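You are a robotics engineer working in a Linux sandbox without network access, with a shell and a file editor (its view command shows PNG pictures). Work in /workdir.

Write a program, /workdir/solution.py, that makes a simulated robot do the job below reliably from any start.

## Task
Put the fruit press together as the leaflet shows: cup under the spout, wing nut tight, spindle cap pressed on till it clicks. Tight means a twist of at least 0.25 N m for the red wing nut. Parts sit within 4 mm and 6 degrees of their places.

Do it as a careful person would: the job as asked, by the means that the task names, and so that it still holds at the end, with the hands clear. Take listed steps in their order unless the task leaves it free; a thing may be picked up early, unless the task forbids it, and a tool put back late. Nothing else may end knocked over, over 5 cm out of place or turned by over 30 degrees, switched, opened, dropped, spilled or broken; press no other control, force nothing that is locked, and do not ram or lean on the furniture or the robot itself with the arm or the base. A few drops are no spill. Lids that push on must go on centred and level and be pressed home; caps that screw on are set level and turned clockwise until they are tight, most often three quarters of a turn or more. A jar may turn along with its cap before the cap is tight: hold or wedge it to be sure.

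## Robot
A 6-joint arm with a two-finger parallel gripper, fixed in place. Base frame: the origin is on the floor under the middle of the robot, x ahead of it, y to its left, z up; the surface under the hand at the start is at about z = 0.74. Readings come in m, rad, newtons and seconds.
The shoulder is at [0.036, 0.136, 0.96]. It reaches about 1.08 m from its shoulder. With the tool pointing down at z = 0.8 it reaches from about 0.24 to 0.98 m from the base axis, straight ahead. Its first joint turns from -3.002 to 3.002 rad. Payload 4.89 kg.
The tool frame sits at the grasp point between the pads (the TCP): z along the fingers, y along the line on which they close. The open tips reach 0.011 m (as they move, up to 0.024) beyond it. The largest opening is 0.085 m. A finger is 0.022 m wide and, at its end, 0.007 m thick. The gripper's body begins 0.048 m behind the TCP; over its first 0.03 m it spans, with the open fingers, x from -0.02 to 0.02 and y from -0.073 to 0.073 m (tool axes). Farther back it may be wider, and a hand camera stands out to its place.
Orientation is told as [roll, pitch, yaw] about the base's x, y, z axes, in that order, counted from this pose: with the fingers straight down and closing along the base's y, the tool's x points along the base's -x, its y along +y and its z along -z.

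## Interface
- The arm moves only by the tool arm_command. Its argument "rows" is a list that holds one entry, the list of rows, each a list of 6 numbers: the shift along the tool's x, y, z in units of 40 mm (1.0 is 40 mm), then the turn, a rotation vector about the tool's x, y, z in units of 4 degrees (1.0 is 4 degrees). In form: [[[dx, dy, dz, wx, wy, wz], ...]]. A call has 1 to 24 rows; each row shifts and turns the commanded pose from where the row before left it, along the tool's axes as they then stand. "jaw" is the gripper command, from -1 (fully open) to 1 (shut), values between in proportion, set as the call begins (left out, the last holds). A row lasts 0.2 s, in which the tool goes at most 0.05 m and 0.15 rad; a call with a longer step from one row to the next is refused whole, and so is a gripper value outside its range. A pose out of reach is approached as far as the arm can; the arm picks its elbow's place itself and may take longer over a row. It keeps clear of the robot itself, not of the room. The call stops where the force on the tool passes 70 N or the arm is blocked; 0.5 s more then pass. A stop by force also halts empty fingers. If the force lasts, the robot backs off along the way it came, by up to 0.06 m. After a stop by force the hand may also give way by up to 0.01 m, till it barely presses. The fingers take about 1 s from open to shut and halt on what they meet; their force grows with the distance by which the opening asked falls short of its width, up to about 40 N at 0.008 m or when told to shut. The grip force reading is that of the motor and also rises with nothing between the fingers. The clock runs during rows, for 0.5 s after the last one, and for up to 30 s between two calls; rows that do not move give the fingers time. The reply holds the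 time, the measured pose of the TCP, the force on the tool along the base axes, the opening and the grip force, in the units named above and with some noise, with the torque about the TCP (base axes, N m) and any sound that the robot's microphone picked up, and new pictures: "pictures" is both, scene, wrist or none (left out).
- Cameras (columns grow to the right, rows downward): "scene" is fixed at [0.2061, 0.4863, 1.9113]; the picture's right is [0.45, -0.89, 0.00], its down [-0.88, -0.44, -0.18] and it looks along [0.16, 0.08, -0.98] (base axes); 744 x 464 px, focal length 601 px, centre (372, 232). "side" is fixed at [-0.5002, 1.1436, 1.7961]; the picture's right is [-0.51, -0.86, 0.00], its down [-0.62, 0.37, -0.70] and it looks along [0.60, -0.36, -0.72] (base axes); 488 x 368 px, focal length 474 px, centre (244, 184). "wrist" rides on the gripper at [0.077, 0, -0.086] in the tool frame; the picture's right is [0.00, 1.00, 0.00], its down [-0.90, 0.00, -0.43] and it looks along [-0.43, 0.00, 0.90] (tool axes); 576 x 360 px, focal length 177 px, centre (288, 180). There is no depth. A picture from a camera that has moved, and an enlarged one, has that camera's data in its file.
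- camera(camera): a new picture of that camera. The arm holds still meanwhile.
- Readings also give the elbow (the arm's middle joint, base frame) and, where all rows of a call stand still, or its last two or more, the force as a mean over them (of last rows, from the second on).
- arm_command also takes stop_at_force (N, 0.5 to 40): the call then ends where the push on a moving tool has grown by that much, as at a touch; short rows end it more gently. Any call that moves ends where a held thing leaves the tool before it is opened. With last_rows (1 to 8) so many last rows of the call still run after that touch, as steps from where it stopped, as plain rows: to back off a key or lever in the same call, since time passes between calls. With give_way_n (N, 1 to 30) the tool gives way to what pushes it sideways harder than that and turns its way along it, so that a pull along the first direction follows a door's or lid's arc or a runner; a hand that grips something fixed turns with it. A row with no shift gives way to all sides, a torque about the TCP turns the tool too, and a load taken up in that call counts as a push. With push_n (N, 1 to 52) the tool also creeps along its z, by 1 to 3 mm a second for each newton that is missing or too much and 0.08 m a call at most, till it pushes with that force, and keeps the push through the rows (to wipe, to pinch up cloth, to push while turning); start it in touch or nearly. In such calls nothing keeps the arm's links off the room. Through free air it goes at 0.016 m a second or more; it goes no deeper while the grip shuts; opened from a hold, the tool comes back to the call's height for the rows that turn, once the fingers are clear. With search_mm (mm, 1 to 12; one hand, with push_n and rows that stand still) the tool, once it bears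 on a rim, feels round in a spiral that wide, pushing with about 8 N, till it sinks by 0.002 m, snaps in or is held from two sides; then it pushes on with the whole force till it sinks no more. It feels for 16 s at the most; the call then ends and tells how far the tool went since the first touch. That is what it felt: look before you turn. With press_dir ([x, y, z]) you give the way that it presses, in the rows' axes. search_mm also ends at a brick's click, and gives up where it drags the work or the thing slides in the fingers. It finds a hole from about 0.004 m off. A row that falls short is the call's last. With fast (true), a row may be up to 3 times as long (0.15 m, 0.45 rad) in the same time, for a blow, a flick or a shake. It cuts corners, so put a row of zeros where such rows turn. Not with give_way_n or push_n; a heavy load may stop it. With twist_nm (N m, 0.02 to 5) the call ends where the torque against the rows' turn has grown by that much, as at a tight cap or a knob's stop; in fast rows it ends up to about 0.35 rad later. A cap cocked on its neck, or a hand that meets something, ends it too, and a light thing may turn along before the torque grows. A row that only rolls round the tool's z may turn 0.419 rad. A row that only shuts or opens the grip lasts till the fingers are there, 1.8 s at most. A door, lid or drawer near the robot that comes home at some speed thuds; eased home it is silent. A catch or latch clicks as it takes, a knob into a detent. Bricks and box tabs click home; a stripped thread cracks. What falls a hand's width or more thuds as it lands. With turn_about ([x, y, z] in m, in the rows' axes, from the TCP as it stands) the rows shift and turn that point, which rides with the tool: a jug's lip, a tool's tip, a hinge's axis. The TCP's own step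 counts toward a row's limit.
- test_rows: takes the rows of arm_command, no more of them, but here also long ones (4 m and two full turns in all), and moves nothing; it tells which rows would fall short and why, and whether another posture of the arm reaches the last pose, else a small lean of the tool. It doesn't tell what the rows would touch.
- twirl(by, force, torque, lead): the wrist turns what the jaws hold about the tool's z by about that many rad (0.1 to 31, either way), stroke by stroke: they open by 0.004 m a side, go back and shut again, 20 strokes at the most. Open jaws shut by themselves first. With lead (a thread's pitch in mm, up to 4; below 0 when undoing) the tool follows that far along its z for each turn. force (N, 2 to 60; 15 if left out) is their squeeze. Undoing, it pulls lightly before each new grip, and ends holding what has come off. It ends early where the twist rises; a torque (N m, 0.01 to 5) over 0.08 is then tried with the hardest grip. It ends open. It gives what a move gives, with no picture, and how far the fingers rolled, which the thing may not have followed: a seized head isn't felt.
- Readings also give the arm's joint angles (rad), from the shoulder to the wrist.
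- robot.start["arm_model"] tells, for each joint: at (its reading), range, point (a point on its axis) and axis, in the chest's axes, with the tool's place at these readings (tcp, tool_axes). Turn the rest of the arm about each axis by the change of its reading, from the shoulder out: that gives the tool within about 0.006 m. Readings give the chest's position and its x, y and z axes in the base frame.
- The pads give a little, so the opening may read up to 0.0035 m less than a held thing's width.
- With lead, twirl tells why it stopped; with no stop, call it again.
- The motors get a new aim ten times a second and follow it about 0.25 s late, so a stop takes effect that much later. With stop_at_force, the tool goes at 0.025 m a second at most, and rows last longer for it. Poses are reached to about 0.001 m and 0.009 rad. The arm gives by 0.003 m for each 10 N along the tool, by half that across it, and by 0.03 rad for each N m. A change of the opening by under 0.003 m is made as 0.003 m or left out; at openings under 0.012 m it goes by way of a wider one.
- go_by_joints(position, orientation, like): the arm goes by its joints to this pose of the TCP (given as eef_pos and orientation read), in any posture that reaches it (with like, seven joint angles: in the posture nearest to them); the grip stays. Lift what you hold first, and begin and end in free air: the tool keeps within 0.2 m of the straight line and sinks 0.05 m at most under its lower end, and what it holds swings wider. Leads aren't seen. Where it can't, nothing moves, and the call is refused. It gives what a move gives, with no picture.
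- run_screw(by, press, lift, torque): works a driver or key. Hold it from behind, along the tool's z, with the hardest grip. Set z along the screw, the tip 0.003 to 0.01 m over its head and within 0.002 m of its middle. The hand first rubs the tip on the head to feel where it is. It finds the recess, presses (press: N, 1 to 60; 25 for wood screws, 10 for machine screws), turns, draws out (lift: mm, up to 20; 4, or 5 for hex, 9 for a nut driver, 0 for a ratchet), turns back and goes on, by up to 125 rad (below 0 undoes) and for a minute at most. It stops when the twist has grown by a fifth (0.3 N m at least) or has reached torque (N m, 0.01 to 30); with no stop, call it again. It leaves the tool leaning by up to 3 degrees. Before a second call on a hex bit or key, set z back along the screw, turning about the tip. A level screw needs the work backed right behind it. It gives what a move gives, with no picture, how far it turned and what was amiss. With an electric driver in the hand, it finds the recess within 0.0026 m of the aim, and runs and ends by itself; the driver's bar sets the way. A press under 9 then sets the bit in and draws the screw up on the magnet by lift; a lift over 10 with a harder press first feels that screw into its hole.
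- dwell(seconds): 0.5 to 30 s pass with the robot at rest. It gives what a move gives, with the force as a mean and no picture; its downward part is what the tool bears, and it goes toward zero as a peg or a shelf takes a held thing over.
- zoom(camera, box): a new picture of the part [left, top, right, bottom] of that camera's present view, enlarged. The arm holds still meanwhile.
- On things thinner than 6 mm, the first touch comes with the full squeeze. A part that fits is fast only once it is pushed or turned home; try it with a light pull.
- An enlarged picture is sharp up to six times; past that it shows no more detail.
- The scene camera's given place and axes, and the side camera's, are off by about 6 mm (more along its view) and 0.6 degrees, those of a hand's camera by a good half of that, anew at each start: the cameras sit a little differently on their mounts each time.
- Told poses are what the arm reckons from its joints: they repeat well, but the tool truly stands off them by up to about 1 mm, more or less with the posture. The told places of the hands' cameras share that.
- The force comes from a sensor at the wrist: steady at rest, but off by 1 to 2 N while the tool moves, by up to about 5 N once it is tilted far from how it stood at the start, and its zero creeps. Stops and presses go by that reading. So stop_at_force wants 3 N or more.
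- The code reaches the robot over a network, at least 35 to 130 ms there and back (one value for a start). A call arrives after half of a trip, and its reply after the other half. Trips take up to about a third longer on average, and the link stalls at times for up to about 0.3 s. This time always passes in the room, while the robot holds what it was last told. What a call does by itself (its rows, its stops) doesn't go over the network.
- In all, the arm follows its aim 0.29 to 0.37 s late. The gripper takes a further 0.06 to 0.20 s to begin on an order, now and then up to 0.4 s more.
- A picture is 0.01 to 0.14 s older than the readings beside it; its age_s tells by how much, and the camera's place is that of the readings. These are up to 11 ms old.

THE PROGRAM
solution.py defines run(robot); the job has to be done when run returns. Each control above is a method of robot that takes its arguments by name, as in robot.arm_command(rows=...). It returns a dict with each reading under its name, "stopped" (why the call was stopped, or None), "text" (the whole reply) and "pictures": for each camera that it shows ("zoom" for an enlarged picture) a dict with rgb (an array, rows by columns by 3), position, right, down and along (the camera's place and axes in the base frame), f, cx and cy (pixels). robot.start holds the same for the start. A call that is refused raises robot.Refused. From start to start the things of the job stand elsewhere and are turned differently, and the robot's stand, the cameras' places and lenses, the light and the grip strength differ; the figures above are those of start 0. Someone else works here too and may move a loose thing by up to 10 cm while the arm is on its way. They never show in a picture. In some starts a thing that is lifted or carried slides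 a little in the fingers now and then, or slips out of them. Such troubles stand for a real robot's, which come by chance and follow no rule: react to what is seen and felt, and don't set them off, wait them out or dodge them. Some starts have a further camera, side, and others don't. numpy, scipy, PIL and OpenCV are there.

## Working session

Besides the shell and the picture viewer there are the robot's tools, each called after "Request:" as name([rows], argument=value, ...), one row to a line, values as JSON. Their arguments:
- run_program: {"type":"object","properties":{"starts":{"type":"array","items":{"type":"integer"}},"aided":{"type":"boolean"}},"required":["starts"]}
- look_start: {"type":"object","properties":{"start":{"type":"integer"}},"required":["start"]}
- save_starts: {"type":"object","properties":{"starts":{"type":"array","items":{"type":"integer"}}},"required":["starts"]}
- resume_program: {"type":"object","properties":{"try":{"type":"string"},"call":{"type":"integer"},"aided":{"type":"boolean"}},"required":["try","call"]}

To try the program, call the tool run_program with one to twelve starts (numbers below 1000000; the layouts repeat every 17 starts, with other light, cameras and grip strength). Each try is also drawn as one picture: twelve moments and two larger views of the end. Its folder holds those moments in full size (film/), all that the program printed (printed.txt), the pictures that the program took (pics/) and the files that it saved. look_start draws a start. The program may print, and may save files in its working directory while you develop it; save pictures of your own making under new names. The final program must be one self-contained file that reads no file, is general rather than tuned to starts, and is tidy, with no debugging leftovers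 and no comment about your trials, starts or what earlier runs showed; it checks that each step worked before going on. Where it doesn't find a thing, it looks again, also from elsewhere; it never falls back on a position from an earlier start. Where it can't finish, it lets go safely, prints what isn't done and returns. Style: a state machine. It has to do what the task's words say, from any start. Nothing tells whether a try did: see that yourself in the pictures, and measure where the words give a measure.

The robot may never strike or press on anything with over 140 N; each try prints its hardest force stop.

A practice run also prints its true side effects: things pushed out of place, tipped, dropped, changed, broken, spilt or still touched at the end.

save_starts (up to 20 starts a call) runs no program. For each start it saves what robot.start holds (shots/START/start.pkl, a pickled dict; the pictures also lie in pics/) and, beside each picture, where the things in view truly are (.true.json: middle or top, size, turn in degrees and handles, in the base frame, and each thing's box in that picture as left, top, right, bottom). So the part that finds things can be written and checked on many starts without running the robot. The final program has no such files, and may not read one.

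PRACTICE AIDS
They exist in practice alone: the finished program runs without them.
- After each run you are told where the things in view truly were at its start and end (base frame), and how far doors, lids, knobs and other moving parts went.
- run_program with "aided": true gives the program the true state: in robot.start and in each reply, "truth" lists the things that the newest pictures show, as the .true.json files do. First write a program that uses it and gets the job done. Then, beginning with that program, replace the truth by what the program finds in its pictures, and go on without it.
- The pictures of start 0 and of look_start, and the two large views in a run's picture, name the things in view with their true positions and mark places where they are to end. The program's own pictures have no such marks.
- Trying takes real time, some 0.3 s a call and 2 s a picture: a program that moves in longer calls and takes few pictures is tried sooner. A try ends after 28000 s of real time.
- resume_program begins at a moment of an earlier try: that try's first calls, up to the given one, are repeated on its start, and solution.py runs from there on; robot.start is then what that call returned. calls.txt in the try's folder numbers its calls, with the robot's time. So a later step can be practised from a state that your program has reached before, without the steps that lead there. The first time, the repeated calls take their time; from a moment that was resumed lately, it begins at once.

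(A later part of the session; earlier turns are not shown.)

```bash
cd /workdir && ls -la . src dev runs && cat src/00_head.py src/10_geometry.py
```

```text
.:
total 48
drwxr-xr-x  8 agent agent 4096 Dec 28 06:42 .
drwxr-xr-x 22 root  root  4096 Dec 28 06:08 ..
drwxr-xr-x  2 agent agent 4096 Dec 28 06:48 dev
-rw-r--r--  1 agent agent  420 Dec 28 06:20 mont.py
drwxr-xr-x  2 agent agent 4096 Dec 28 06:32 pics
drwxr-xr-x  6 agent agent 4096 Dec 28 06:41 runs
drwxr-xr-x 39 agent agent 4096 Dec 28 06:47 shots
-rw-r--r--  1 agent agent 4561 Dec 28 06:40 solution.py
drwxr-xr-x  2 agent agent 4096 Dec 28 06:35 src
drwxr-xr-x  3 agent agent 4096 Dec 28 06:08 start0

dev:
total 76
drwxr-xr-x 2 agent agent 4096 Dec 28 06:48 .
drwxr-xr-x 8 agent agent 4096 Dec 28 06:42 ..
-rw-r--r-- 1 agent agent  983 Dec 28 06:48 c1.py
-rw-r--r-- 1 agent agent  196 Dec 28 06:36 dA.pkl
-rw-r--r-- 1 agent agent 1844 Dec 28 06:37 dB.pkl
-rw-r--r-- 1 agent agent 1844 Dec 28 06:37 dB2.pkl
-rw-r--r-- 1 agent agent 1261 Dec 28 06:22 e1.py
-rw-r--r-- 1 agent agent 2284 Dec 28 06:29 e2.py
-rw-r--r-- 1 agent agent  786 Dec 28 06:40 e3.py
-rw-r--r-- 1 agent agent 3775 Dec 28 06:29 explib.py
-rw-r--r-- 1 agent agent 1768 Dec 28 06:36 f1.py
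-rw-r--r-- 1 agent agent 1696 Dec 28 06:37 f2.py
-rw-r--r-- 1 agent agent 6493 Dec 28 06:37 fitlib.py
-rw-r--r-- 1 agent agent  939 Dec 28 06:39 g1.py
-rw-r--r-- 1 agent agent 3206 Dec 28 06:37 models.py
-rw-r--r-- 1 agent agent  654 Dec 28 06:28 ms.py
-rw-r--r-- 1 agent agent  413 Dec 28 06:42 t2.py
-rw-r--r-- 1 agent agent 2692 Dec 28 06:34 tri.py

runs:
total 24
drwxr-xr-x 6 agent agent 4096 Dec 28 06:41 .
drwxr-xr-x 8 agent agent 4096 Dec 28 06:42 ..
drwxr-xr-x 4 agent agent 4096 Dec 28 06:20 002_start7
drwxr-xr-x 4 agent agent 4096 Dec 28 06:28 003_start7
drwxr-xr-x 4 agent agent 4096 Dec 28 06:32 004_start4
drwxr-xr-x 4 agent agent 4096 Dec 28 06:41 005_start3

src:
total 20
drwxr-xr-x 2 agent agent 4096 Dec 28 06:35 .
drwxr-xr-x 8 agent agent 4096 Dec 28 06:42 ..
-rw-r--r-- 1 agent agent  206 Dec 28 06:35 00_head.py
-rw-r--r-- 1 agent agent 5488 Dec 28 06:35 10_geometry.py
import itertools
from collections import namedtuple

import cv2
import numpy as np
from scipy.spatial import ConvexHull
from scipy.spatial.distance import cdist
from scipy.spatial.transform import Rotation
# ---------------------------------------------------------------- geometry

X, Y, Z = np.eye(3)


def unit(v):
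    return np.asarray(v, float) / np.linalg.norm(v)


def wrap(angle, period=2 * np.pi):
    return (angle + period / 2) % period - period / 2


def heading(angle):
    return np.array([np.cos(angle), np.sin(angle), 0.0])


def pose(shift=(0, 0, 0), turn=(0, 0, 0)):
    """A 4x4 pose from a shift and a rotation vector."""
    T = np.eye(4)
    T[:3, :3] = cv2.Rodrigues(np.asarray(turn, float))[0]
    T[:3, 3] = shift
    return T


def flat(x, y, z, yaw=0.0):
    return pose((x, y, z), (0, 0, yaw))


def frame(origin, y_axis, z_axis):
    T = np.eye(4)
    T[:3, :3] = np.c_[np.cross(y_axis, z_axis), y_axis, z_axis]
    T[:3, 3] = origin
    return T


def inverse(T):
    return np.block([[T[:3, :3].T, -T[:3, :3].T @ T[:3, 3:]], [T[3:]]])


def carry(T, points):
    return np.asarray(points, float) @ T[:3, :3].T + T[:3, 3]


def shifted(T, by):
    return pose(by) @ T


def turned(T, turn, about):
    """T turned by a rotation vector of the outer frame about a point of that frame."""
    return pose(about, turn) @ pose(-np.asarray(about, float)) @ T


def turn_of(T):
    return Rotation.from_matrix(T[:3, :3]).as_rotvec()


def yaw_of(T):
    return np.arctan2(T[1, 0] - T[0, 1], T[0, 0] + T[1, 1])


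def tilt_of(T):
    return np.arccos(np.clip(T[2, 2], -1, 1))


def gap(A, B):
    """Distance and angle between two poses."""
    return np.linalg.norm(A[:3, 3] - B[:3, 3]), np.linalg.norm(turn_of(inverse(A) @ B))


def between(A, B, share):
    T = A @ pose(turn=share * turn_of(inverse(A) @ B))
    T[:3, 3] = A[:3, 3] + share * (B[:3, 3] - A[:3, 3])
    return T


def box(xs, ys, zs):
    return np.array(list(itertools.product(xs, ys, zs)), float)


def prism(outline, zs):
    return np.array([(x, y, z) for x, y in outline for z in zs], float)


def lathe(profile, sides=24, angles=None):
    """Corners of a convex solid of revolution, from (radius, height) pairs."""
    angles = np.arange(sides) * 2 * np.pi / sides if angles is None else angles
    widen = 1 + (angles[1] - angles[0]) ** 2 / 12
    return np.array([(r * widen * np.cos(a), r * widen * np.sin(a), z) for r, z in profile for a in angles])


def tube(profile, sides=16, skip=0.0):
    """A hollow solid of revolution as convex wedges, open over +-skip about its x axis."""
    cuts = np.linspace(skip, 2 * np.pi - skip, sides + 1)
    return [lathe(profile, angles=cuts[i:i + 2]) for i in range(sides)]


def around(solids, count):
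    return [carry(flat(0, 0, 0, 2 * np.pi * i / count), s) for i in range(count) for s in solids]


class Shape:
    """A rigid thing as a union of convex solids, each with the name of its colour."""

    def __init__(self, **solids):
        self.solids = [np.asarray(s, float) for group in solids.values() for s in group]
        self.colours = np.array([name for name, group in solids.items() for _ in group])
        self.planes, ends, normals, first = [], [], [], 0
        for corners in self.solids:
            hull = ConvexHull(corners)
            _, unique = np.unique(np.round(hull.equations, 4), axis=0, return_index=True)
            self.planes.append(hull.equations[unique])
            face = hull.equations[:, :3]
            for i, neighbours in enumerate(hull.neighbors):
                for k, j in enumerate(neighbours):
                    if j > i and face[i] @ face[j] < 0.9999:
                        ends.append(first + np.delete(hull.simplices[i], k))
                        normals.append((face[i], face[j]))
            first += len(corners)
        self.corners = np.vstack(self.solids)
        self.edge_ends, self.edge_normals = np.array(ends), np.array(normals)
        self.centres = np.array([(s.min(0) + s.max(0)) / 2 for s in self.solids])
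        self.radii = np.array([np.linalg.norm(s - c, axis=1).max() for s, c in zip(self.solids, self.centres)])
        self.middle = (self.corners.min(0) + self.corners.max(0)) / 2
        self.radius = np.linalg.norm(self.corners - self.middle, axis=1).max()

    def cast(self, eye, rays):
        """Distance to the first hit of each unit ray, the normal there and the solid hit (-1: none)."""
        depth, normal, solid = np.full(len(rays), np.inf), np.zeros((len(rays), 3)), np.full(len(rays), -1)
        to = self.centres - eye
        near = (to @ rays.T) ** 2 > ((to ** 2).sum(1) - self.radii ** 2)[:, None]
        for i in np.flatnonzero(near.any(1)):
            k, planes = np.flatnonzero(near[i]), self.planes[i]
            slope = rays[k] @ planes[:, :3].T + 1e-12
            t = -(planes[:, :3] @ eye + planes[:, 3]) / slope
            enters = np.where(slope < 0, t, -np.inf)
            face, t_in = enters.argmax(1), enters.max(1)
            hit = (t_in < np.where(slope > 0, t, np.inf).min(1)) & (t_in > 0) & (t_in < depth[k])
            depth[k[hit]], normal[k[hit]], solid[k[hit]] = t_in[hit], planes[face[hit], :3], i
        return depth, normal, solid

    def distance(self, points, within):
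        """A lower bound of each point's distance from the shape, up to `within`; below 0 inside."""
        least = np.full(len(points), float(within))
        near = cdist(self.centres, points) < self.radii[:, None] + within
        for i in np.flatnonzero(near.any(1)):
            planes = self.planes[i]
            least[near[i]] = np.minimum(least[near[i]], (points[near[i]] @ planes[:, :3].T + planes[:, 3]).max(1))
        return least
```

```bash
cd /workdir && cat dev/fitlib.py dev/models.py dev/explib.py
```

```text
exec(open('/workdir/src/00_head.py').read()); exec(open('/workdir/src/10_geometry.py').read())
import pickle
np.set_printoptions(precision=2,suppress=True,linewidth=160)
class View:
    def __init__(s,pic):
        s.T=np.eye(4); s.T[:3,:3]=Rotation.from_matrix(np.c_[pic['right'],pic['down'],pic['along']]).as_matrix(); s.T[:3,3]=np.array(pic['position'])*1e3
        s.off=np.zeros(3); s.f=pic['f']; s.c=np.array([pic['cx'],pic['cy']])-0.5; s.rgb=pic['rgb']
        im=cv2.GaussianBlur(np.log(s.rgb.astype(np.float32)+20),(0,0),0.9)
        s.gx=cv2.Sobel(im,-1,1,0,scale=1/8); s.gy=cv2.Sobel(im,-1,0,1,scale=1/8)
    def proj(s,P): return P[:,:2]/P[:,2:]*s.f+s.c
def outline(view,shape,T,step=5,others=()):
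    # T: camera_from_thing
    eye=inverse(T)[:3,3]
    A,B=shape.corners[shape.edge_ends[:,0]],shape.corners[shape.edge_ends[:,1]]
    facing=np.einsum('ekc,ec->ek',shape.edge_normals,eye-A)>0
    sharp=(shape.edge_normals[:,0]*shape.edge_normals[:,1]).sum(1)<0.93
    e=np.flatnonzero((facing[:,0]!=facing[:,1])|(sharp&facing.any(1)))
    L=np.linalg.norm(view.proj(carry(T,A[e]))-view.proj(carry(T,B[e])),axis=1).clip(0,2000)
    cum=np.r_[0,np.cumsum(L)]; s=np.arange(step/2,cum[-1],step); k=np.searchsorted(cum,s)-1; t=(s-cum[k])/L[k]; e=e[k]
    P=A[e]+t[:,None]*(B[e]-A[e]); D=B[e]-A[e]
    uv=view.proj(carry(T,P)); h,w=view.rgb.shape[:2]
    ok=(uv[:,0]>3)&(uv[:,0]<w-4)&(uv[:,1]>3)&(uv[:,1]<h-4)
    P,D,e,t=P[ok],D[ok],e[ok],t[ok]
    side=np.cross(P-eye,D); side/=np.linalg.norm(side,axis=1)[:,None]+1e-12
    rays=np.vstack([P+.04*side,P-.04*side])-eye; dist=np.linalg.norm(rays,axis=1); rays/=dist[:,None]
    dep,nor,sol=shape.cast(eye,rays); dep=(np.minimum(dep,1e5)-dist).reshape(2,-1); nor=nor.reshape(2,-1,3)
    ok=(np.abs(dep.min(0))<.6)&((dep.max(0)>2)|((nor[0]*nor[1]).sum(1)<.87))
    return e[ok],t[ok]
def pts(corners,shape,e,t):
    A,B=corners[shape.edge_ends[e,0]],corners[shape.edge_ends[e,1]]; return A+t[:,None]*(B-A),B-A
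def match(view,uv,n,reach):
    s=np.arange(-reach*2,reach*2+.01,.5)
    tx=np.c_[-n[:,1],n[:,0]]
    g=0
    for o in(-1.5,0,1.5):
        q=(uv[:,None]+s[None,:,None]*n[:,None]+o*tx[:,None]).astype(np.float32)
        g=g+cv2.remap(view.gx,q,None,cv2.INTER_LINEAR)*n[:,0,None,None]+cv2.remap(view.gy,q,None,cv2.INTER_LINEAR)*n[:,1,None,None]
    g=np.linalg.norm(g/3,axis=2)
    peak=np.zeros_like(g,bool); peak[:,1:-1]=(g[:,1:-1]>=g[:,:-2])&(g[:,1:-1]>g[:,2:])
    sc=peak*g/(g+.08)*np.exp(-.5*(s/reach)**2)
    k=sc.argmax(1).clip(1,len(s)-2); i=np.arange(len(k))
    a,b,c=g[i,k-1],g[i,k],g[i,k+1]
    d=s[k]+.25*((a-c)/np.minimum(a-2*b+c,-1e-9)).clip(-1,1)
    return d,np.where(sc[i,k]>0,b**2/(b**2+.04**2),0)
def overlay(view,shape,T,scale=1):
    im=cv2.resize(view.rgb[:,:,::-1],None,fx=scale,fy=scale,interpolation=cv2.INTER_CUBIC)
    im=(255*(im/255.)**.7).astype(np.uint8)
    e,t=outline(view,shape,T,3); P,_=pts(shape.corners,shape,e,t)
    for u,v in (view.proj(carry(T,P))+.5)*scale: im[int(v),int(u)]=(0,255,0)
    return im
def grid(ims,cols,out):
    h=max(i.shape[0] for i in ims); w=max(i.shape[1] for i in ims); o=[]
    for i in ims:
        c=np.zeros((h,w,3),np.uint8); c[:i.shape[0],:i.shape[1]]=i; o.append(c)
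    while len(o)%cols: o.append(np.zeros((h,w,3),np.uint8))
    cv2.imwrite(out,np.vstack([np.hstack(o[k:k+cols]) for k in range(0,len(o),cols)]))
def corners_of(d): return np.vstack([s for g in d.values() for s in g])
def bundle(items,delta,reaches,fit_cam=True,fit_dims=True,sd=3.,pv=.3):
    """items: dict(build, dims, pose=[x,y,yaw], views); delta: 6-vector of the camera"""
    for reach in reaches:
        keys=[]; x0=[]; sig=[]
        x0+=list(delta); sig+=[4 if fit_cam else 1e-4]*3+[.007 if fit_cam else 1e-7]*3
        pri=[0]*6 if fit_cam else list(delta)
        for it in items:
            it['i']=len(x0); x0+=list(it['pose'])+list(it['dims'].values()); sig+=[50,50,1 if it.get('yaw',1) else 1e-6]+[sd if fit_dims and k not in it.get('fix',()) else 1e-4 for k in it['dims']]
            pri+=list(it['pose'])+list(it['dims'].values())
        x0=np.array(x0,float); sig=np.array(sig); pri=np.array(pri,float)
        H=np.diag(1/sig**2); g=(pri-x0)/sig**2; back=[]
        for it in items:
            i=it['i']; nd=len(it['dims']); shape=Shape(**it['build'](**it['dims']))
            idx=list(range(6))+list(range(i,i+3+nd))
            cs=[corners_of(it['build'](**{**it['dims'],k:v+.01})) for k,v in it['dims'].items()]
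            it['res']=[]
            for v in it['views']:
                TT=lambda x: inverse(v.T@pose(x[:3]+v.off,x[3:6]))@flat(x[i],x[i+1],740,x[i+2])
                T=TT(x0); e,t=outline(v,shape,T); 
                if len(e)<5: continue
                P,D=pts(shape.corners,shape,e,t)
                uv=v.proj(carry(T,P)); tg=v.proj(carry(T,P+1e-3*D))-uv; tg/=np.linalg.norm(tg,axis=1)[:,None]; n=np.c_[-tg[:,1],tg[:,0]]
                mm=v.f/carry(T,P)[:,2].mean()
                rr=max(reach*mm,1.0); d,w=match(v,uv,n,min(rr,40)); w=w/(1+(d/(rr*.7))**2)**2
                it['res'].append((np.sqrt((w*d*d).sum()/w.sum())/mm,w.mean()))
                J=[]
                for j in idx[:9]:
                    x=x0.copy(); x[j]+=1e-5; J.append(((v.proj(carry(TT(x),P))-uv)*n).sum(1)/1e-5)
                for c in cs: J.append(((v.proj(carry(T,pts(c,shape,e,t)[0]))-uv)*n).sum(1)/.01)
                J=np.array(J).T; w=w/rr**2
                K=J[:,:3]; Hk=K.T@(K*w[:,None])+np.eye(3)/pv**2; Hjk=J.T@(K*w[:,None]); gk=K.T@(w*d)-v.off/pv**2
                H[np.ix_(idx,idx)]+=J.T@(J*w[:,None])-Hjk@np.linalg.solve(Hk,Hjk.T); g[idx]+=J.T@(w*d)-Hjk@np.linalg.solve(Hk,gk)
                back.append((v,idx,Hk,Hjk,gk))
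        dx=np.linalg.solve(H,g); x=x0+dx; delta=x[:6]
        for v,idx,Hk,Hjk,gk in back: v.off=v.off+np.linalg.solve(Hk,gk-Hjk.T@dx[idx])
        for it in items:
            i=it['i']; it['pose']=x[i:i+3]; it['dims']=dict(zip(it['dims'],x[i+3:]))
    return delta
def show(items,delta,out,cols=3,scale=1,sel=None):
    ims=[]
    for it in items:
        shape=Shape(**it['build'](**it['dims']))
        for k,v in enumerate(it['views']):
            if sel is None or k in sel: ims.append(overlay(v,shape,inverse(v.T@pose(delta[:3]+v.off,delta[3:]))@flat(*it['pose'][:2],740,it['pose'][2]),scale))
    grid(ims,cols,out)
def report(items):
    for it in items: print(it['build'].__name__,np.array(it['pose'])*[1,1,57.3],' '.join(f'{k}={v:.2f}' for k,v in it['dims'].items()),'| res',np.array(it['res']).mean(0))
def cup(r=27.5,ri=25,h=52,fl=3,rb=25,rbi=22.5): return dict(blue=tube([(rbi,0),(rb,0),(r,h),(ri,h)],32)+[lathe([(rb-1,0),(rb-1,fl)],32)])
def plate(r=38,t=6,rh=15,ri=8.7,h=22): return dict(black=tube([(ri,0),(r,0),(r,t),(ri,t)],32)+tube([(ri,t),(rh,t),(rh,h),(ri,h)],32))
def cap(r=11,h1=12,rt=8,h=15): return dict(black=[lathe([(r,0),(r,h1),(rt,h)],32)])
def nut(r=16,ri=8,h=20,L=46,w0=7,w1=5,zb0=2,zb1=10,zt0=19,L1=40,zt1=26,ze=24):
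    wy=lambda x: w0+(w1-w0)*(x-14)/(L-14)
    wing=np.array([(x,s*wy(x),z) for x,z in((14,zb0),(L,zb1),(L,ze),(L1,zt1),(14,zt0)) for s in(-1,1)])
    return dict(red=tube([(ri,0),(r,0),(r,h),(ri,h)],32)+around([wing],2))
def block(a=38,b=10,h=38): return dict(walnut=[box((-a,a),(-b,b),(0,h))])
def board(R=53.3,x0=2.5,t=14,nx=13,ny=13,c0=18,c1=38,cy=35,zs=36,ky=8,ey=32,h=42):
    # x points from the spindle to the round side
    a0=np.arccos(x0/R); a1=np.arcsin(ny/R)
    arc=lambda a,b,n:[(R*np.cos(q),R*np.sin(q)) for q in np.linspace(a,b,n)]
    wing=prism([(x0,ny)]+arc(a1,a0,9),(0,t))
    return dict(oak=[wing,wing*[1,-1,1],prism([(nx,ny),(nx,-ny)]+arc(-a1,a1,4),(0,t)),box((c0,c1),(-cy,cy),(t,zs)),
       box((c0,c1),(-ky,ky),(zs,h)),box((c0,c1),(ey,cy),(zs,h)),box((c0,c1),(-ey,-cy),(zs,h))])
def cage(ro=69,ri=54,si=56.5,so=66.5,sw=14.7,z1=14,z2=54,h=66,ch=4,cw=1.3,rr=2,rp=65.5):
    k=np.tan(np.pi/10)
    def hoop(a,b):
        band=lambda prof: np.array([(r,s*r*k,z) for r,z in prof for s in(-1,1)])
        div=[]
        for r,w,z in((si,sw,a),(so,sw,a),(si,sw,b-ch),(so,sw,b-ch),(si-cw,sw+cw,b),(so+cw,sw+cw,b)):
            div+=[(r,w,z),carry(flat(0,0,0,np.pi/5),(r,-w,z))]
        return [band([(ri,a),(si,a),(si,b-ch),(si-cw,b),(ri,b)]),band([(ro,a),(so,a),(so,b-ch),(so+cw,b),(ro,b)]),np.array(div)]
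    return dict(grey=around(hoop(0,z1)+hoop(z2,h)+[lathe([(rr,z1),(rr,z2)],8)+rp*heading(np.pi/10)],10))
def pan(rb=76,rt=81,rbi=73.5,rti=78.5,fl=3,h=22,bo=12,bi=8.5,bh=17,rl=48,rw=1.5,rh=9,sl=117,so=14,si=11.5,sh=21):
    return dict(white=tube([(rbi,0),(rb,0),(rt,h),(rti,h)],36,0.165)+tube([(bi,0),(rb-.5,0),(rb-.5,fl),(bi,fl)],12)+tube([(bi,fl),(bo,fl),(bo,bh),(bi,bh)],24)
       +[box((-rw,rw),(s*10,s*rl),(fl,rh)) for s in(-1,1)]+[box((72,sl),(s*si,s*so),(0,sh)) for s in(-1,1)]+[box((70,sl),(-si,si),(0,fl))])
def stand(x0=-74,x1=162,w=72,t=14,cx=124,cr=32,cri=29,cz=19,pr=56,pz0=74,pz=81,fr=44.5,fz=21,nr=20,al=95,aw=21,px=85,pi_=15,ph=97,sr=7,sz=198,tr=6,h=211):
    return dict(oak=[box((x0,x1),(-w,w),(0,t))]+[s+[cx,0,0] for s in tube([(cri,t),(cr,t),(cr,cz),(cri,cz)],32)],
      red=[lathe([(pr,pz0),(pr,pz)],40),lathe([(fr,t),(fr,fz)],32),lathe([(nr,fz),(nr,pz0)],24),box((40,al),(-aw,aw),(pz0,pz))]+[box((px,al),(s*pi_,s*aw),(pz,ph)) for s in(-1,1)],
      steel=[lathe([(sr,pz),(sr,sz)],24),lathe([(tr,sz),(tr,h-1.5),(tr-1.5,h)],24)])
def rack(a=117,b=41.5,h=28,px=45,py=24,w=14,t=4.5,z=96):
    return dict(walnut=[box((-a,a),(-b,b),(0,h))],pine=[box((i*px-w,i*px+w),(j*py-t,j*py+t),(h,z)) for i in range(-2,3) for j in(-1,1)])
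import inspect
def item(build,p,views,**k): return dict(build=build,dims={n:float(q.default) for n,q in inspect.signature(build).parameters.items()},pose=[p[0],p[1],np.radians(p[2])],views=views,**k)
import numpy as np, pickle, json, time
from scipy.spatial.transform import Rotation as Rot
R0=np.diag([-1.,1,-1])
def rot(r): return Rot.from_euler('xyz',r['orientation']).as_matrix()@R0
def Rz(a): return Rot.from_rotvec([0,0,a]).as_matrix()
CAM=np.array([0.077,0,-0.086])
class Arm:
    def __init__(s,robot):
        s.r=robot; s.last=robot.start; s.p=np.array(robot.start['eef_pos']); s.R=rot(robot.start); s.shots=[]
    def rows(s,p,R,step=0.045,astep=0.14):
        rv=Rot.from_matrix(s.R.T@R).as_rotvec()
        n=int(max(1,np.ceil(np.linalg.norm(p-s.p)/step),np.ceil(np.linalg.norm(rv)/astep)))
        out=[];Rc=s.R
        for i in range(n):
            out.append(list(Rc.T@(p-s.p)/n/0.04)+list(rv/n/np.radians(4)))
            Rc=Rc@Rot.from_rotvec(rv/n).as_matrix()
        return [[float(x) for x in r] for r in out]
    def move(s,p,R=None,step=0.045,astep=0.14,hold=0,**kw):
        p=np.array(p,float); R=s.R if R is None else R
        rows=s.rows(p,R,step,astep)+[[0.]*6]*hold
        for i in range(0,len(rows),24):
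            s.last=s.r.arm_command(rows=[rows[i:i+24]],**kw)
            if s.last['stopped']: break
        if s.last['stopped']:
            print('stopped',s.last['stopped']); s.p=np.array(s.last['eef_pos']); s.R=rot(s.last)
        else: s.p=p; s.R=R
        return s.last
    def jaw(s,j,n=1):
        s.last=s.r.arm_command(rows=[[[0.]*6]*n],jaw=j); return s.last
    def err(s): return np.round((np.array(s.last['eef_pos'])-s.p)*1e3,2), np.round(np.degrees(Rot.from_matrix(rot(s.last)@s.R.T).as_rotvec()),2)
    def shot(s,name,P=None,rad=0.1,cam='wrist'):
        if P is None:
            r=s.r.camera(camera=cam); pic=r['pictures'][cam]
        else:
            if cam=='wrist':
                R=rot(s.last); pos=np.array(s.last['eef_pos'])+R@CAM
                ax=np.array([[0,1,0],[-.9018,0,-.4321],[-.4321,0,.9018]])@R.T; f,cx,cy=177.3,288,180
            else:
                c=s.r.start['pictures'][cam]; pos=c['position']; ax=np.array([c['right'],c['down'],c['along']]); f,cx,cy=c['f'],c['cx'],c['cy']
            d=np.random.RandomState(0).randn(200,3); d/=np.linalg.norm(d,axis=1)[:,None]
            q=(np.array(P)+rad*d-pos)@ax.T; uv=q[:,:2]/q[:,2:]*f+[cx,cy]
            lo=np.maximum(uv.min(0),0); hi=np.minimum(uv.max(0),[2*cx,2*cy])
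            r=s.r.zoom(camera=cam,box=[int(lo[0]),int(lo[1]),int(hi[0]),int(hi[1])]); pic=r['pictures']['zoom']
        s.shots.append(dict(name=name,cam=cam,pic=pic,p=s.last['eef_pos'],R=rot(s.last),q=s.last['joint angles'],w=s.last['grip_width'],keys=list(r.keys())))
        return pic
    def save(s): pickle.dump(s.shots,open('shots.pkl','wb'))
def view(P,az,el,dist,off=0.0):
    """tool pose with the camera at azimuth az, elevation el from P; camera on the tool's far side; P lies off rad from tool z toward the fingers"""
    az=np.radians(az); el=np.radians(el)
    d=np.array([np.cos(az)*np.cos(el),np.sin(az)*np.cos(el),np.sin(el)])
    c=np.array(P)+dist*d
    t=np.pi/2-el-np.radians(off)
    h=np.array([np.cos(az),np.sin(az),0])
    z=-h*np.sin(t)-np.array([0,0,1])*np.cos(t)
    x=h*np.cos(t)-np.array([0,0,1])*np.sin(t)
    R=np.c_[x,np.cross(z,x),z]
    return c-R@CAM,R
def ik(p,R):
    w=np.array(p)-0.242*R[:,2]-[0.06,0,0.96]
    r=np.hypot(w[0],w[1])
    q1=np.arctan2(w[1],w[0])-np.arcsin(0.134/r)
    n=np.array([-np.sin(q1),np.cos(q1),0]); u=np.array([np.cos(q1),np.sin(q1),0])
    a5=np.cross(n,R[:,2]); a5/=np.linalg.norm(a5)
    c=w+0.1*a5
    d=np.hypot(c@u,c[2])
    q6=-np.arctan2(np.cross(R[:,0],a5)@R[:,2],R[:,0]@a5)
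    return q1,d,q6
def move2(s,p,R=None,fast=True,**kw):
    s.p=np.array(s.last['eef_pos']); s.R=rot(s.last)
    k=2.5 if fast else 1
    if fast: kw['fast']=True
    r=s.move(p,R,step=0.045*k,astep=0.14*k,**kw)
    return r
```

```bash
cd /workdir && cat solution.py; cat dev/c1.py; cat dev/ms.py; ls runs/004_start4 runs/004_start4/* | head -50; cat shots/0/pics/000_scene.true.json | head -60
```

```text
import numpy as np, pickle, json, time
from scipy.spatial.transform import Rotation as Rot
R0=np.diag([-1.,1,-1])
def rot(r): return Rot.from_euler('xyz',r['orientation']).as_matrix()@R0
def Rz(a): return Rot.from_rotvec([0,0,a]).as_matrix()
CAM=np.array([0.077,0,-0.086])
class Arm:
    def __init__(s,robot):
        s.r=robot; s.last=robot.start; s.p=np.array(robot.start['eef_pos']); s.R=rot(robot.start); s.shots=[]
    def rows(s,p,R,step=0.045,astep=0.14):
        rv=Rot.from_matrix(s.R.T@R).as_rotvec()
        n=int(max(1,np.ceil(np.linalg.norm(p-s.p)/step),np.ceil(np.linalg.norm(rv)/astep)))
        out=[];Rc=s.R
        for i in range(n):
            out.append(list(Rc.T@(p-s.p)/n/0.04)+list(rv/n/np.radians(4)))
            Rc=Rc@Rot.from_rotvec(rv/n).as_matrix()
        return [[float(x) for x in r] for r in out]
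    def move(s,p,R=None,step=0.045,astep=0.14,hold=0,**kw):
        p=np.array(p,float); R=s.R if R is None else R
        rows=s.rows(p,R,step,astep)+[[0.]*6]*hold
        for i in range(0,len(rows),24):
            s.last=s.r.arm_command(rows=[rows[i:i+24]],**kw)
            if s.last['stopped']: break
        if s.last['stopped']:
            print('stopped',s.last['stopped']); s.p=np.array(s.last['eef_pos']); s.R=rot(s.last)
        else: s.p=p; s.R=R
        return s.last
    def jaw(s,j,n=1):
        s.last=s.r.arm_command(rows=[[[0.]*6]*n],jaw=j); return s.last
    def err(s): return np.round((np.array(s.last['eef_pos'])-s.p)*1e3,2), np.round(np.degrees(Rot.from_matrix(rot(s.last)@s.R.T).as_rotvec()),2)
    def shot(s,name,P=None,rad=0.1,cam='wrist'):
        if P is None:
            r=s.r.camera(camera=cam); pic=r['pictures'][cam]
        else:
            if cam=='wrist':
                R=rot(s.last); pos=np.array(s.last['eef_pos'])+R@CAM
                ax=np.array([[0,1,0],[-.9018,0,-.4321],[-.4321,0,.9018]])@R.T; f,cx,cy=177.3,288,180
            else:
                c=s.r.start['pictures'][cam]; pos=c['position']; ax=np.array([c['right'],c['down'],c['along']]); f,cx,cy=c['f'],c['cx'],c['cy']
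            d=np.random.RandomState(0).randn(200,3); d/=np.linalg.norm(d,axis=1)[:,None]
            q=(np.array(P)+rad*d-pos)@ax.T; uv=q[:,:2]/q[:,2:]*f+[cx,cy]
            lo=np.maximum(uv.min(0),0); hi=np.minimum(uv.max(0),[2*cx,2*cy])
            r=s.r.zoom(camera=cam,box=[int(lo[0]),int(lo[1]),int(hi[0]),int(hi[1])]); pic=r['pictures']['zoom']
        s.shots.append(dict(name=name,cam=cam,pic=pic,p=s.last['eef_pos'],R=rot(s.last),q=s.last['joint angles'],w=s.last['grip_width'],keys=list(r.keys())))
        return pic
    def save(s): pickle.dump(s.shots,open('shots.pkl','wb'))
def view(P,az,el,dist,off=0.0):
    """tool pose with the camera at azimuth az, elevation el from P; camera on the tool's far side; P lies off rad from tool z toward the fingers"""
    az=np.radians(az); el=np.radians(el)
    d=np.array([np.cos(az)*np.cos(el),np.sin(az)*np.cos(el),np.sin(el)])
    c=np.array(P)+dist*d
    t=np.pi/2-el-np.radians(off)
    h=np.array([np.cos(az),np.sin(az),0])
    z=-h*np.sin(t)-np.array([0,0,1])*np.cos(t)
    x=h*np.cos(t)-np.array([0,0,1])*np.sin(t)
    R=np.c_[x,np.cross(z,x),z]
    return c-R@CAM,R
def ik(p,R):
    w=np.array(p)-0.242*R[:,2]-[0.06,0,0.96]
    r=np.hypot(w[0],w[1])
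    q1=np.arctan2(w[1],w[0])-np.arcsin(0.134/r)
    n=np.array([-np.sin(q1),np.cos(q1),0]); u=np.array([np.cos(q1),np.sin(q1),0])
    a5=np.cross(n,R[:,2]); a5/=np.linalg.norm(a5)
    c=w+0.1*a5
    d=np.hypot(c@u,c[2])
    q6=-np.arctan2(np.cross(R[:,0],a5)@R[:,2],R[:,0]@a5)
    return q1,d,q6
def move2(s,p,R=None,fast=True,**kw):
    s.p=np.array(s.last['eef_pos']); s.R=rot(s.last)
    k=2.5 if fast else 1
    if fast: kw['fast']=True
    r=s.move(p,R,step=0.045*k,astep=0.14*k,**kw)
    return r
def run(robot):
    a=Arm(robot)
    c=robot.start['pictures']['scene']
    def at(u,v,z):
        d=c['along']+c['right']*(u-c['cx'])/c['f']+c['down']*(v-c['cy'])/c['f']
        return c['position']+d*(z-c['position'][2])/d[2]
    for n,b in (('above',[420,112,476,152]),('done',[355,95,420,140]),('s7',[368,55,432,100]),('s4',[455,15,520,65]),('s6',[315,38,375,85])):
        r=robot.zoom(camera='scene',box=b); a.shots.append(dict(name=n,pic=r['pictures']['zoom'],cam='scene'))
    P=at(390,70,.85); print(P)
    for az,el in ((-135,45),(-165,40),(-105,40)):
        p,R=view(P,az,el,.42,5); print(ik(p,R))
        move2(a,[a.p[0],a.p[1],1.15],rot(a.last)); move2(a,p,R,hold=1)
        a.shot(f'leaf{az}',P,.3)
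        if az==-135: a.shot('wabove',at(448,132,.775),.05)
    a.save()
exec(open('dev/fitlib.py').read())
import glob,json
R0=np.diag([-1.,1,-1]); M=[];M2=[]
for f in glob.glob('shots/*/start.pkl'):
    s=pickle.load(open(f,'rb')); v=View(s['pictures']['wrist'])
    T=np.eye(4); T[:3,:3]=Rotation.from_euler('xyz',s['orientation']).as_matrix()@R0; T[:3,3]=np.array(s['eef_pos'])*1e3
    m=inverse(T)@v.T; M.append(np.r_[m[:3,3],1e3*m[:3,2],1e3*m[:3,0]])
    a=s['arm_model']; T[:3,:3]=np.array(a['tool_axes']).T; T[:3,3]=(np.array(a['tcp'])+s['chest position'])*1e3
    m=inverse(T)@v.T; M2.append(np.r_[m[:3,3],1e3*m[:3,2],1e3*m[:3,0]])
for m in (M,M2): print(np.mean(m,0),np.std(m,0))
for r in ('003_start7','004_start4'):
    S=pickle.load(open(f'runs/{r}/shots.pkl','rb')); M=[]
    for s in S:
        if s['cam']!='wrist': continue
        T=np.eye(4); T[:3,:3]=s['R']; T[:3,3]=np.array(s['p'])*1e3
        m=inverse(T)@View(s['pic']).T; M.append(np.r_[m[:3,3],1e3*m[:3,2],1e3*m[:3,0]])
    print(np.mean(M,0),np.std(M,0)); print(np.array(M)[:7])
import sys,pickle,cv2,numpy as np
S=pickle.load(open(sys.argv[1],'rb')); out=sys.argv[2]; cols=int(sys.argv[3]); pats=sys.argv[4:]
ims=[]
for i,s in enumerate(S):
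    if any(s['name'].startswith(p) for p in pats):
        im=s['pic']['rgb'][:,:,::-1].copy(); cv2.putText(im,f"{i} {s['name']} f{s['pic']['f']:.0f}",(3,12),0,0.45,(0,255,0),1); ims.append(im)
h=max(i.shape[0] for i in ims); w=max(i.shape[1] for i in ims)
o=[]
for i in ims:
    c=np.zeros((h,w,3),np.uint8); c[:i.shape[0],:i.shape[1]]=i; o.append(c)
while len(o)%cols: o.append(np.zeros((h,w,3),np.uint8))
cv2.imwrite(out,np.vstack([np.hstack(o[k:k+cols]) for k in range(0,len(o),cols)]))
runs/004_start4/calls.txt
runs/004_start4/film.png
runs/004_start4/printed.txt
runs/004_start4/shots.pkl
runs/004_start4/solution.py

runs/004_start4:
calls.txt
film
film.png
pics
printed.txt
shots.pkl
solution.py

runs/004_start4/film:
00_0s.png
01_6s.png
02_11s.png
03_17s.png
04_22s.png
05_28s.png
06_28s.png
07_33s.png
08_38s.png
09_45s.png
10_51s.png
11_55s.png

runs/004_start4/pics:
000_scene.json
000_scene.png
000_side.json
000_side.png
000_wrist.json
000_wrist.png
002_zoom.json
002_zoom.png
003_zoom.json
003_zoom.png
004_zoom.json
004_zoom.png
006_zoom.json
006_zoom.png
007_zoom.json
007_zoom.png
008_zoom.json
008_zoom.png
011_zoom.json
011_zoom.png
{"time_s": 0.0, "things": [{"name": "press stand", "centre": [0.318, 0.685, 0.845], "size": [0.144, 0.236, 0.211], "yaw": 45.0, "tilt": 0, "foot_top_z": [0.74, 0.951], "box": [242, 190, 379, 297]}, {"name": "blue juice cup", "centre": [0.327, 0.474, 0.766], "size": [0.055, 0.055, 0.052], "yaw": -43.0, "tilt": 0, "foot_top_z": [0.74, 0.792], "box": [396, 269, 426, 300]}, {"name": "white juice pan", "centre": [0.189, 0.947, 0.751], "size": [0.162, 0.199, 0.022], "yaw": -48.0, "tilt": 0, "foot_top_z": [0.74, 0.762], "box": [116, 192, 200, 294]}, {"name": "hoop cage", "centre": [0.019, 0.813, 0.773], "size": [0.145, 0.138, 0.066], "yaw": 111.0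, "tilt": 0, "foot_top_z": [0.74, 0.806], "box": [128, 314, 217, 394]}, {"name": "stave", "centre": [0.574, 0.613, 0.792], "size": [0.028, 0.009, 0.088], "yaw": -65.0, "tilt": 0, "foot_top_z": [0.748, 0.836], "box": [393, 129, 410, 146]}, {"name": "stave", "centre": [0.593, 0.572, 0.792], "size": [0.028, 0.009, 0.088], "yaw": -65.0, "tilt": 0, "foot_top_z": [0.748, 0.836], "box": [416, 130, 434, 146]}, {"name": "stave", "centre": [0.612, 0.532, 0.792], "size": [0.028, 0.009, 0.088], "yaw": -65.0, "tilt": 0, "foot_top_z": [0.748, 0.836], "box": [438, 130, 458, 147]}, {"name": "stave", "centre": [0.631, 0.491, 0.792], "size": [0.028, 0.009, 0.088], "yaw": -65.0, "tilt": 0, "foot_top_z": [0.748, 0.836], "box": [461, 131, 482, 147]}, {"name": "stave", "centre": [0.65, 0.45, 0.792], "size": [0.028, 0.009, 0.088], "yaw": -65.0, "tilt": 0, "foot_top_z": [0.748, 0.836], "box": [484, 131, 506, 148]}, {"name": "stave", "centre": [0.617, 0.634, 0.792], "size": [0.028, 0.009, 0.088], "yaw": -65.0, "tilt": 0, "foot_top_z": [0.748, 0.836], "box": [394, 105, 410, 123]}, {"name": "stave", "centre": [0.636, 0.593, 0.792], "size": [0.028, 0.009, 0.088], "yaw": -65.0, "tilt": 0, "foot_top_z": [0.748, 0.836], "box": [416, 105, 434, 123]}, {"name": "stave", "centre": [0.655, 0.552, 0.792], "size": [0.028, 0.009, 0.088], "yaw": -65.0, "tilt": 0, "foot_top_z": [0.748, 0.836], "box": [438, 106, 458, 124]}, {"name": "stave", "centre": [0.674, 0.511, 0.792], "size": [0.028, 0.009, 0.088], "yaw": -65.0, "tilt": 0, "foot_top_z": [0.748, 0.836], "box": [461, 106, 481, 124]}, {"name": "stave", "centre": [0.693, 0.471, 0.792], "size": [0.028, 0.009, 0.088], "yaw": -65.0, "tilt": 0, "foot_top_z": [0.748, 0.836], "box": [484, 107, 505, 125]}, {"name": "half-round pressing board", "centre": [0.423, 0.458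, 0.761], "size": [0.106, 0.051, 0.042], "yaw": 40.0, "tilt": 0, "foot_top_z": [0.74, 0.782], "box": [424, 217, 458, 270]}, {"name": "pressing block", "centre": [0.676, 0.231, 0.759], "size": [0.02, 0.076, 0.038], "yaw": 55.0, "tilt": 0, "foot_top_z": [0.74, 0.778], "box": [576, 167, 620, 197]}]}
```

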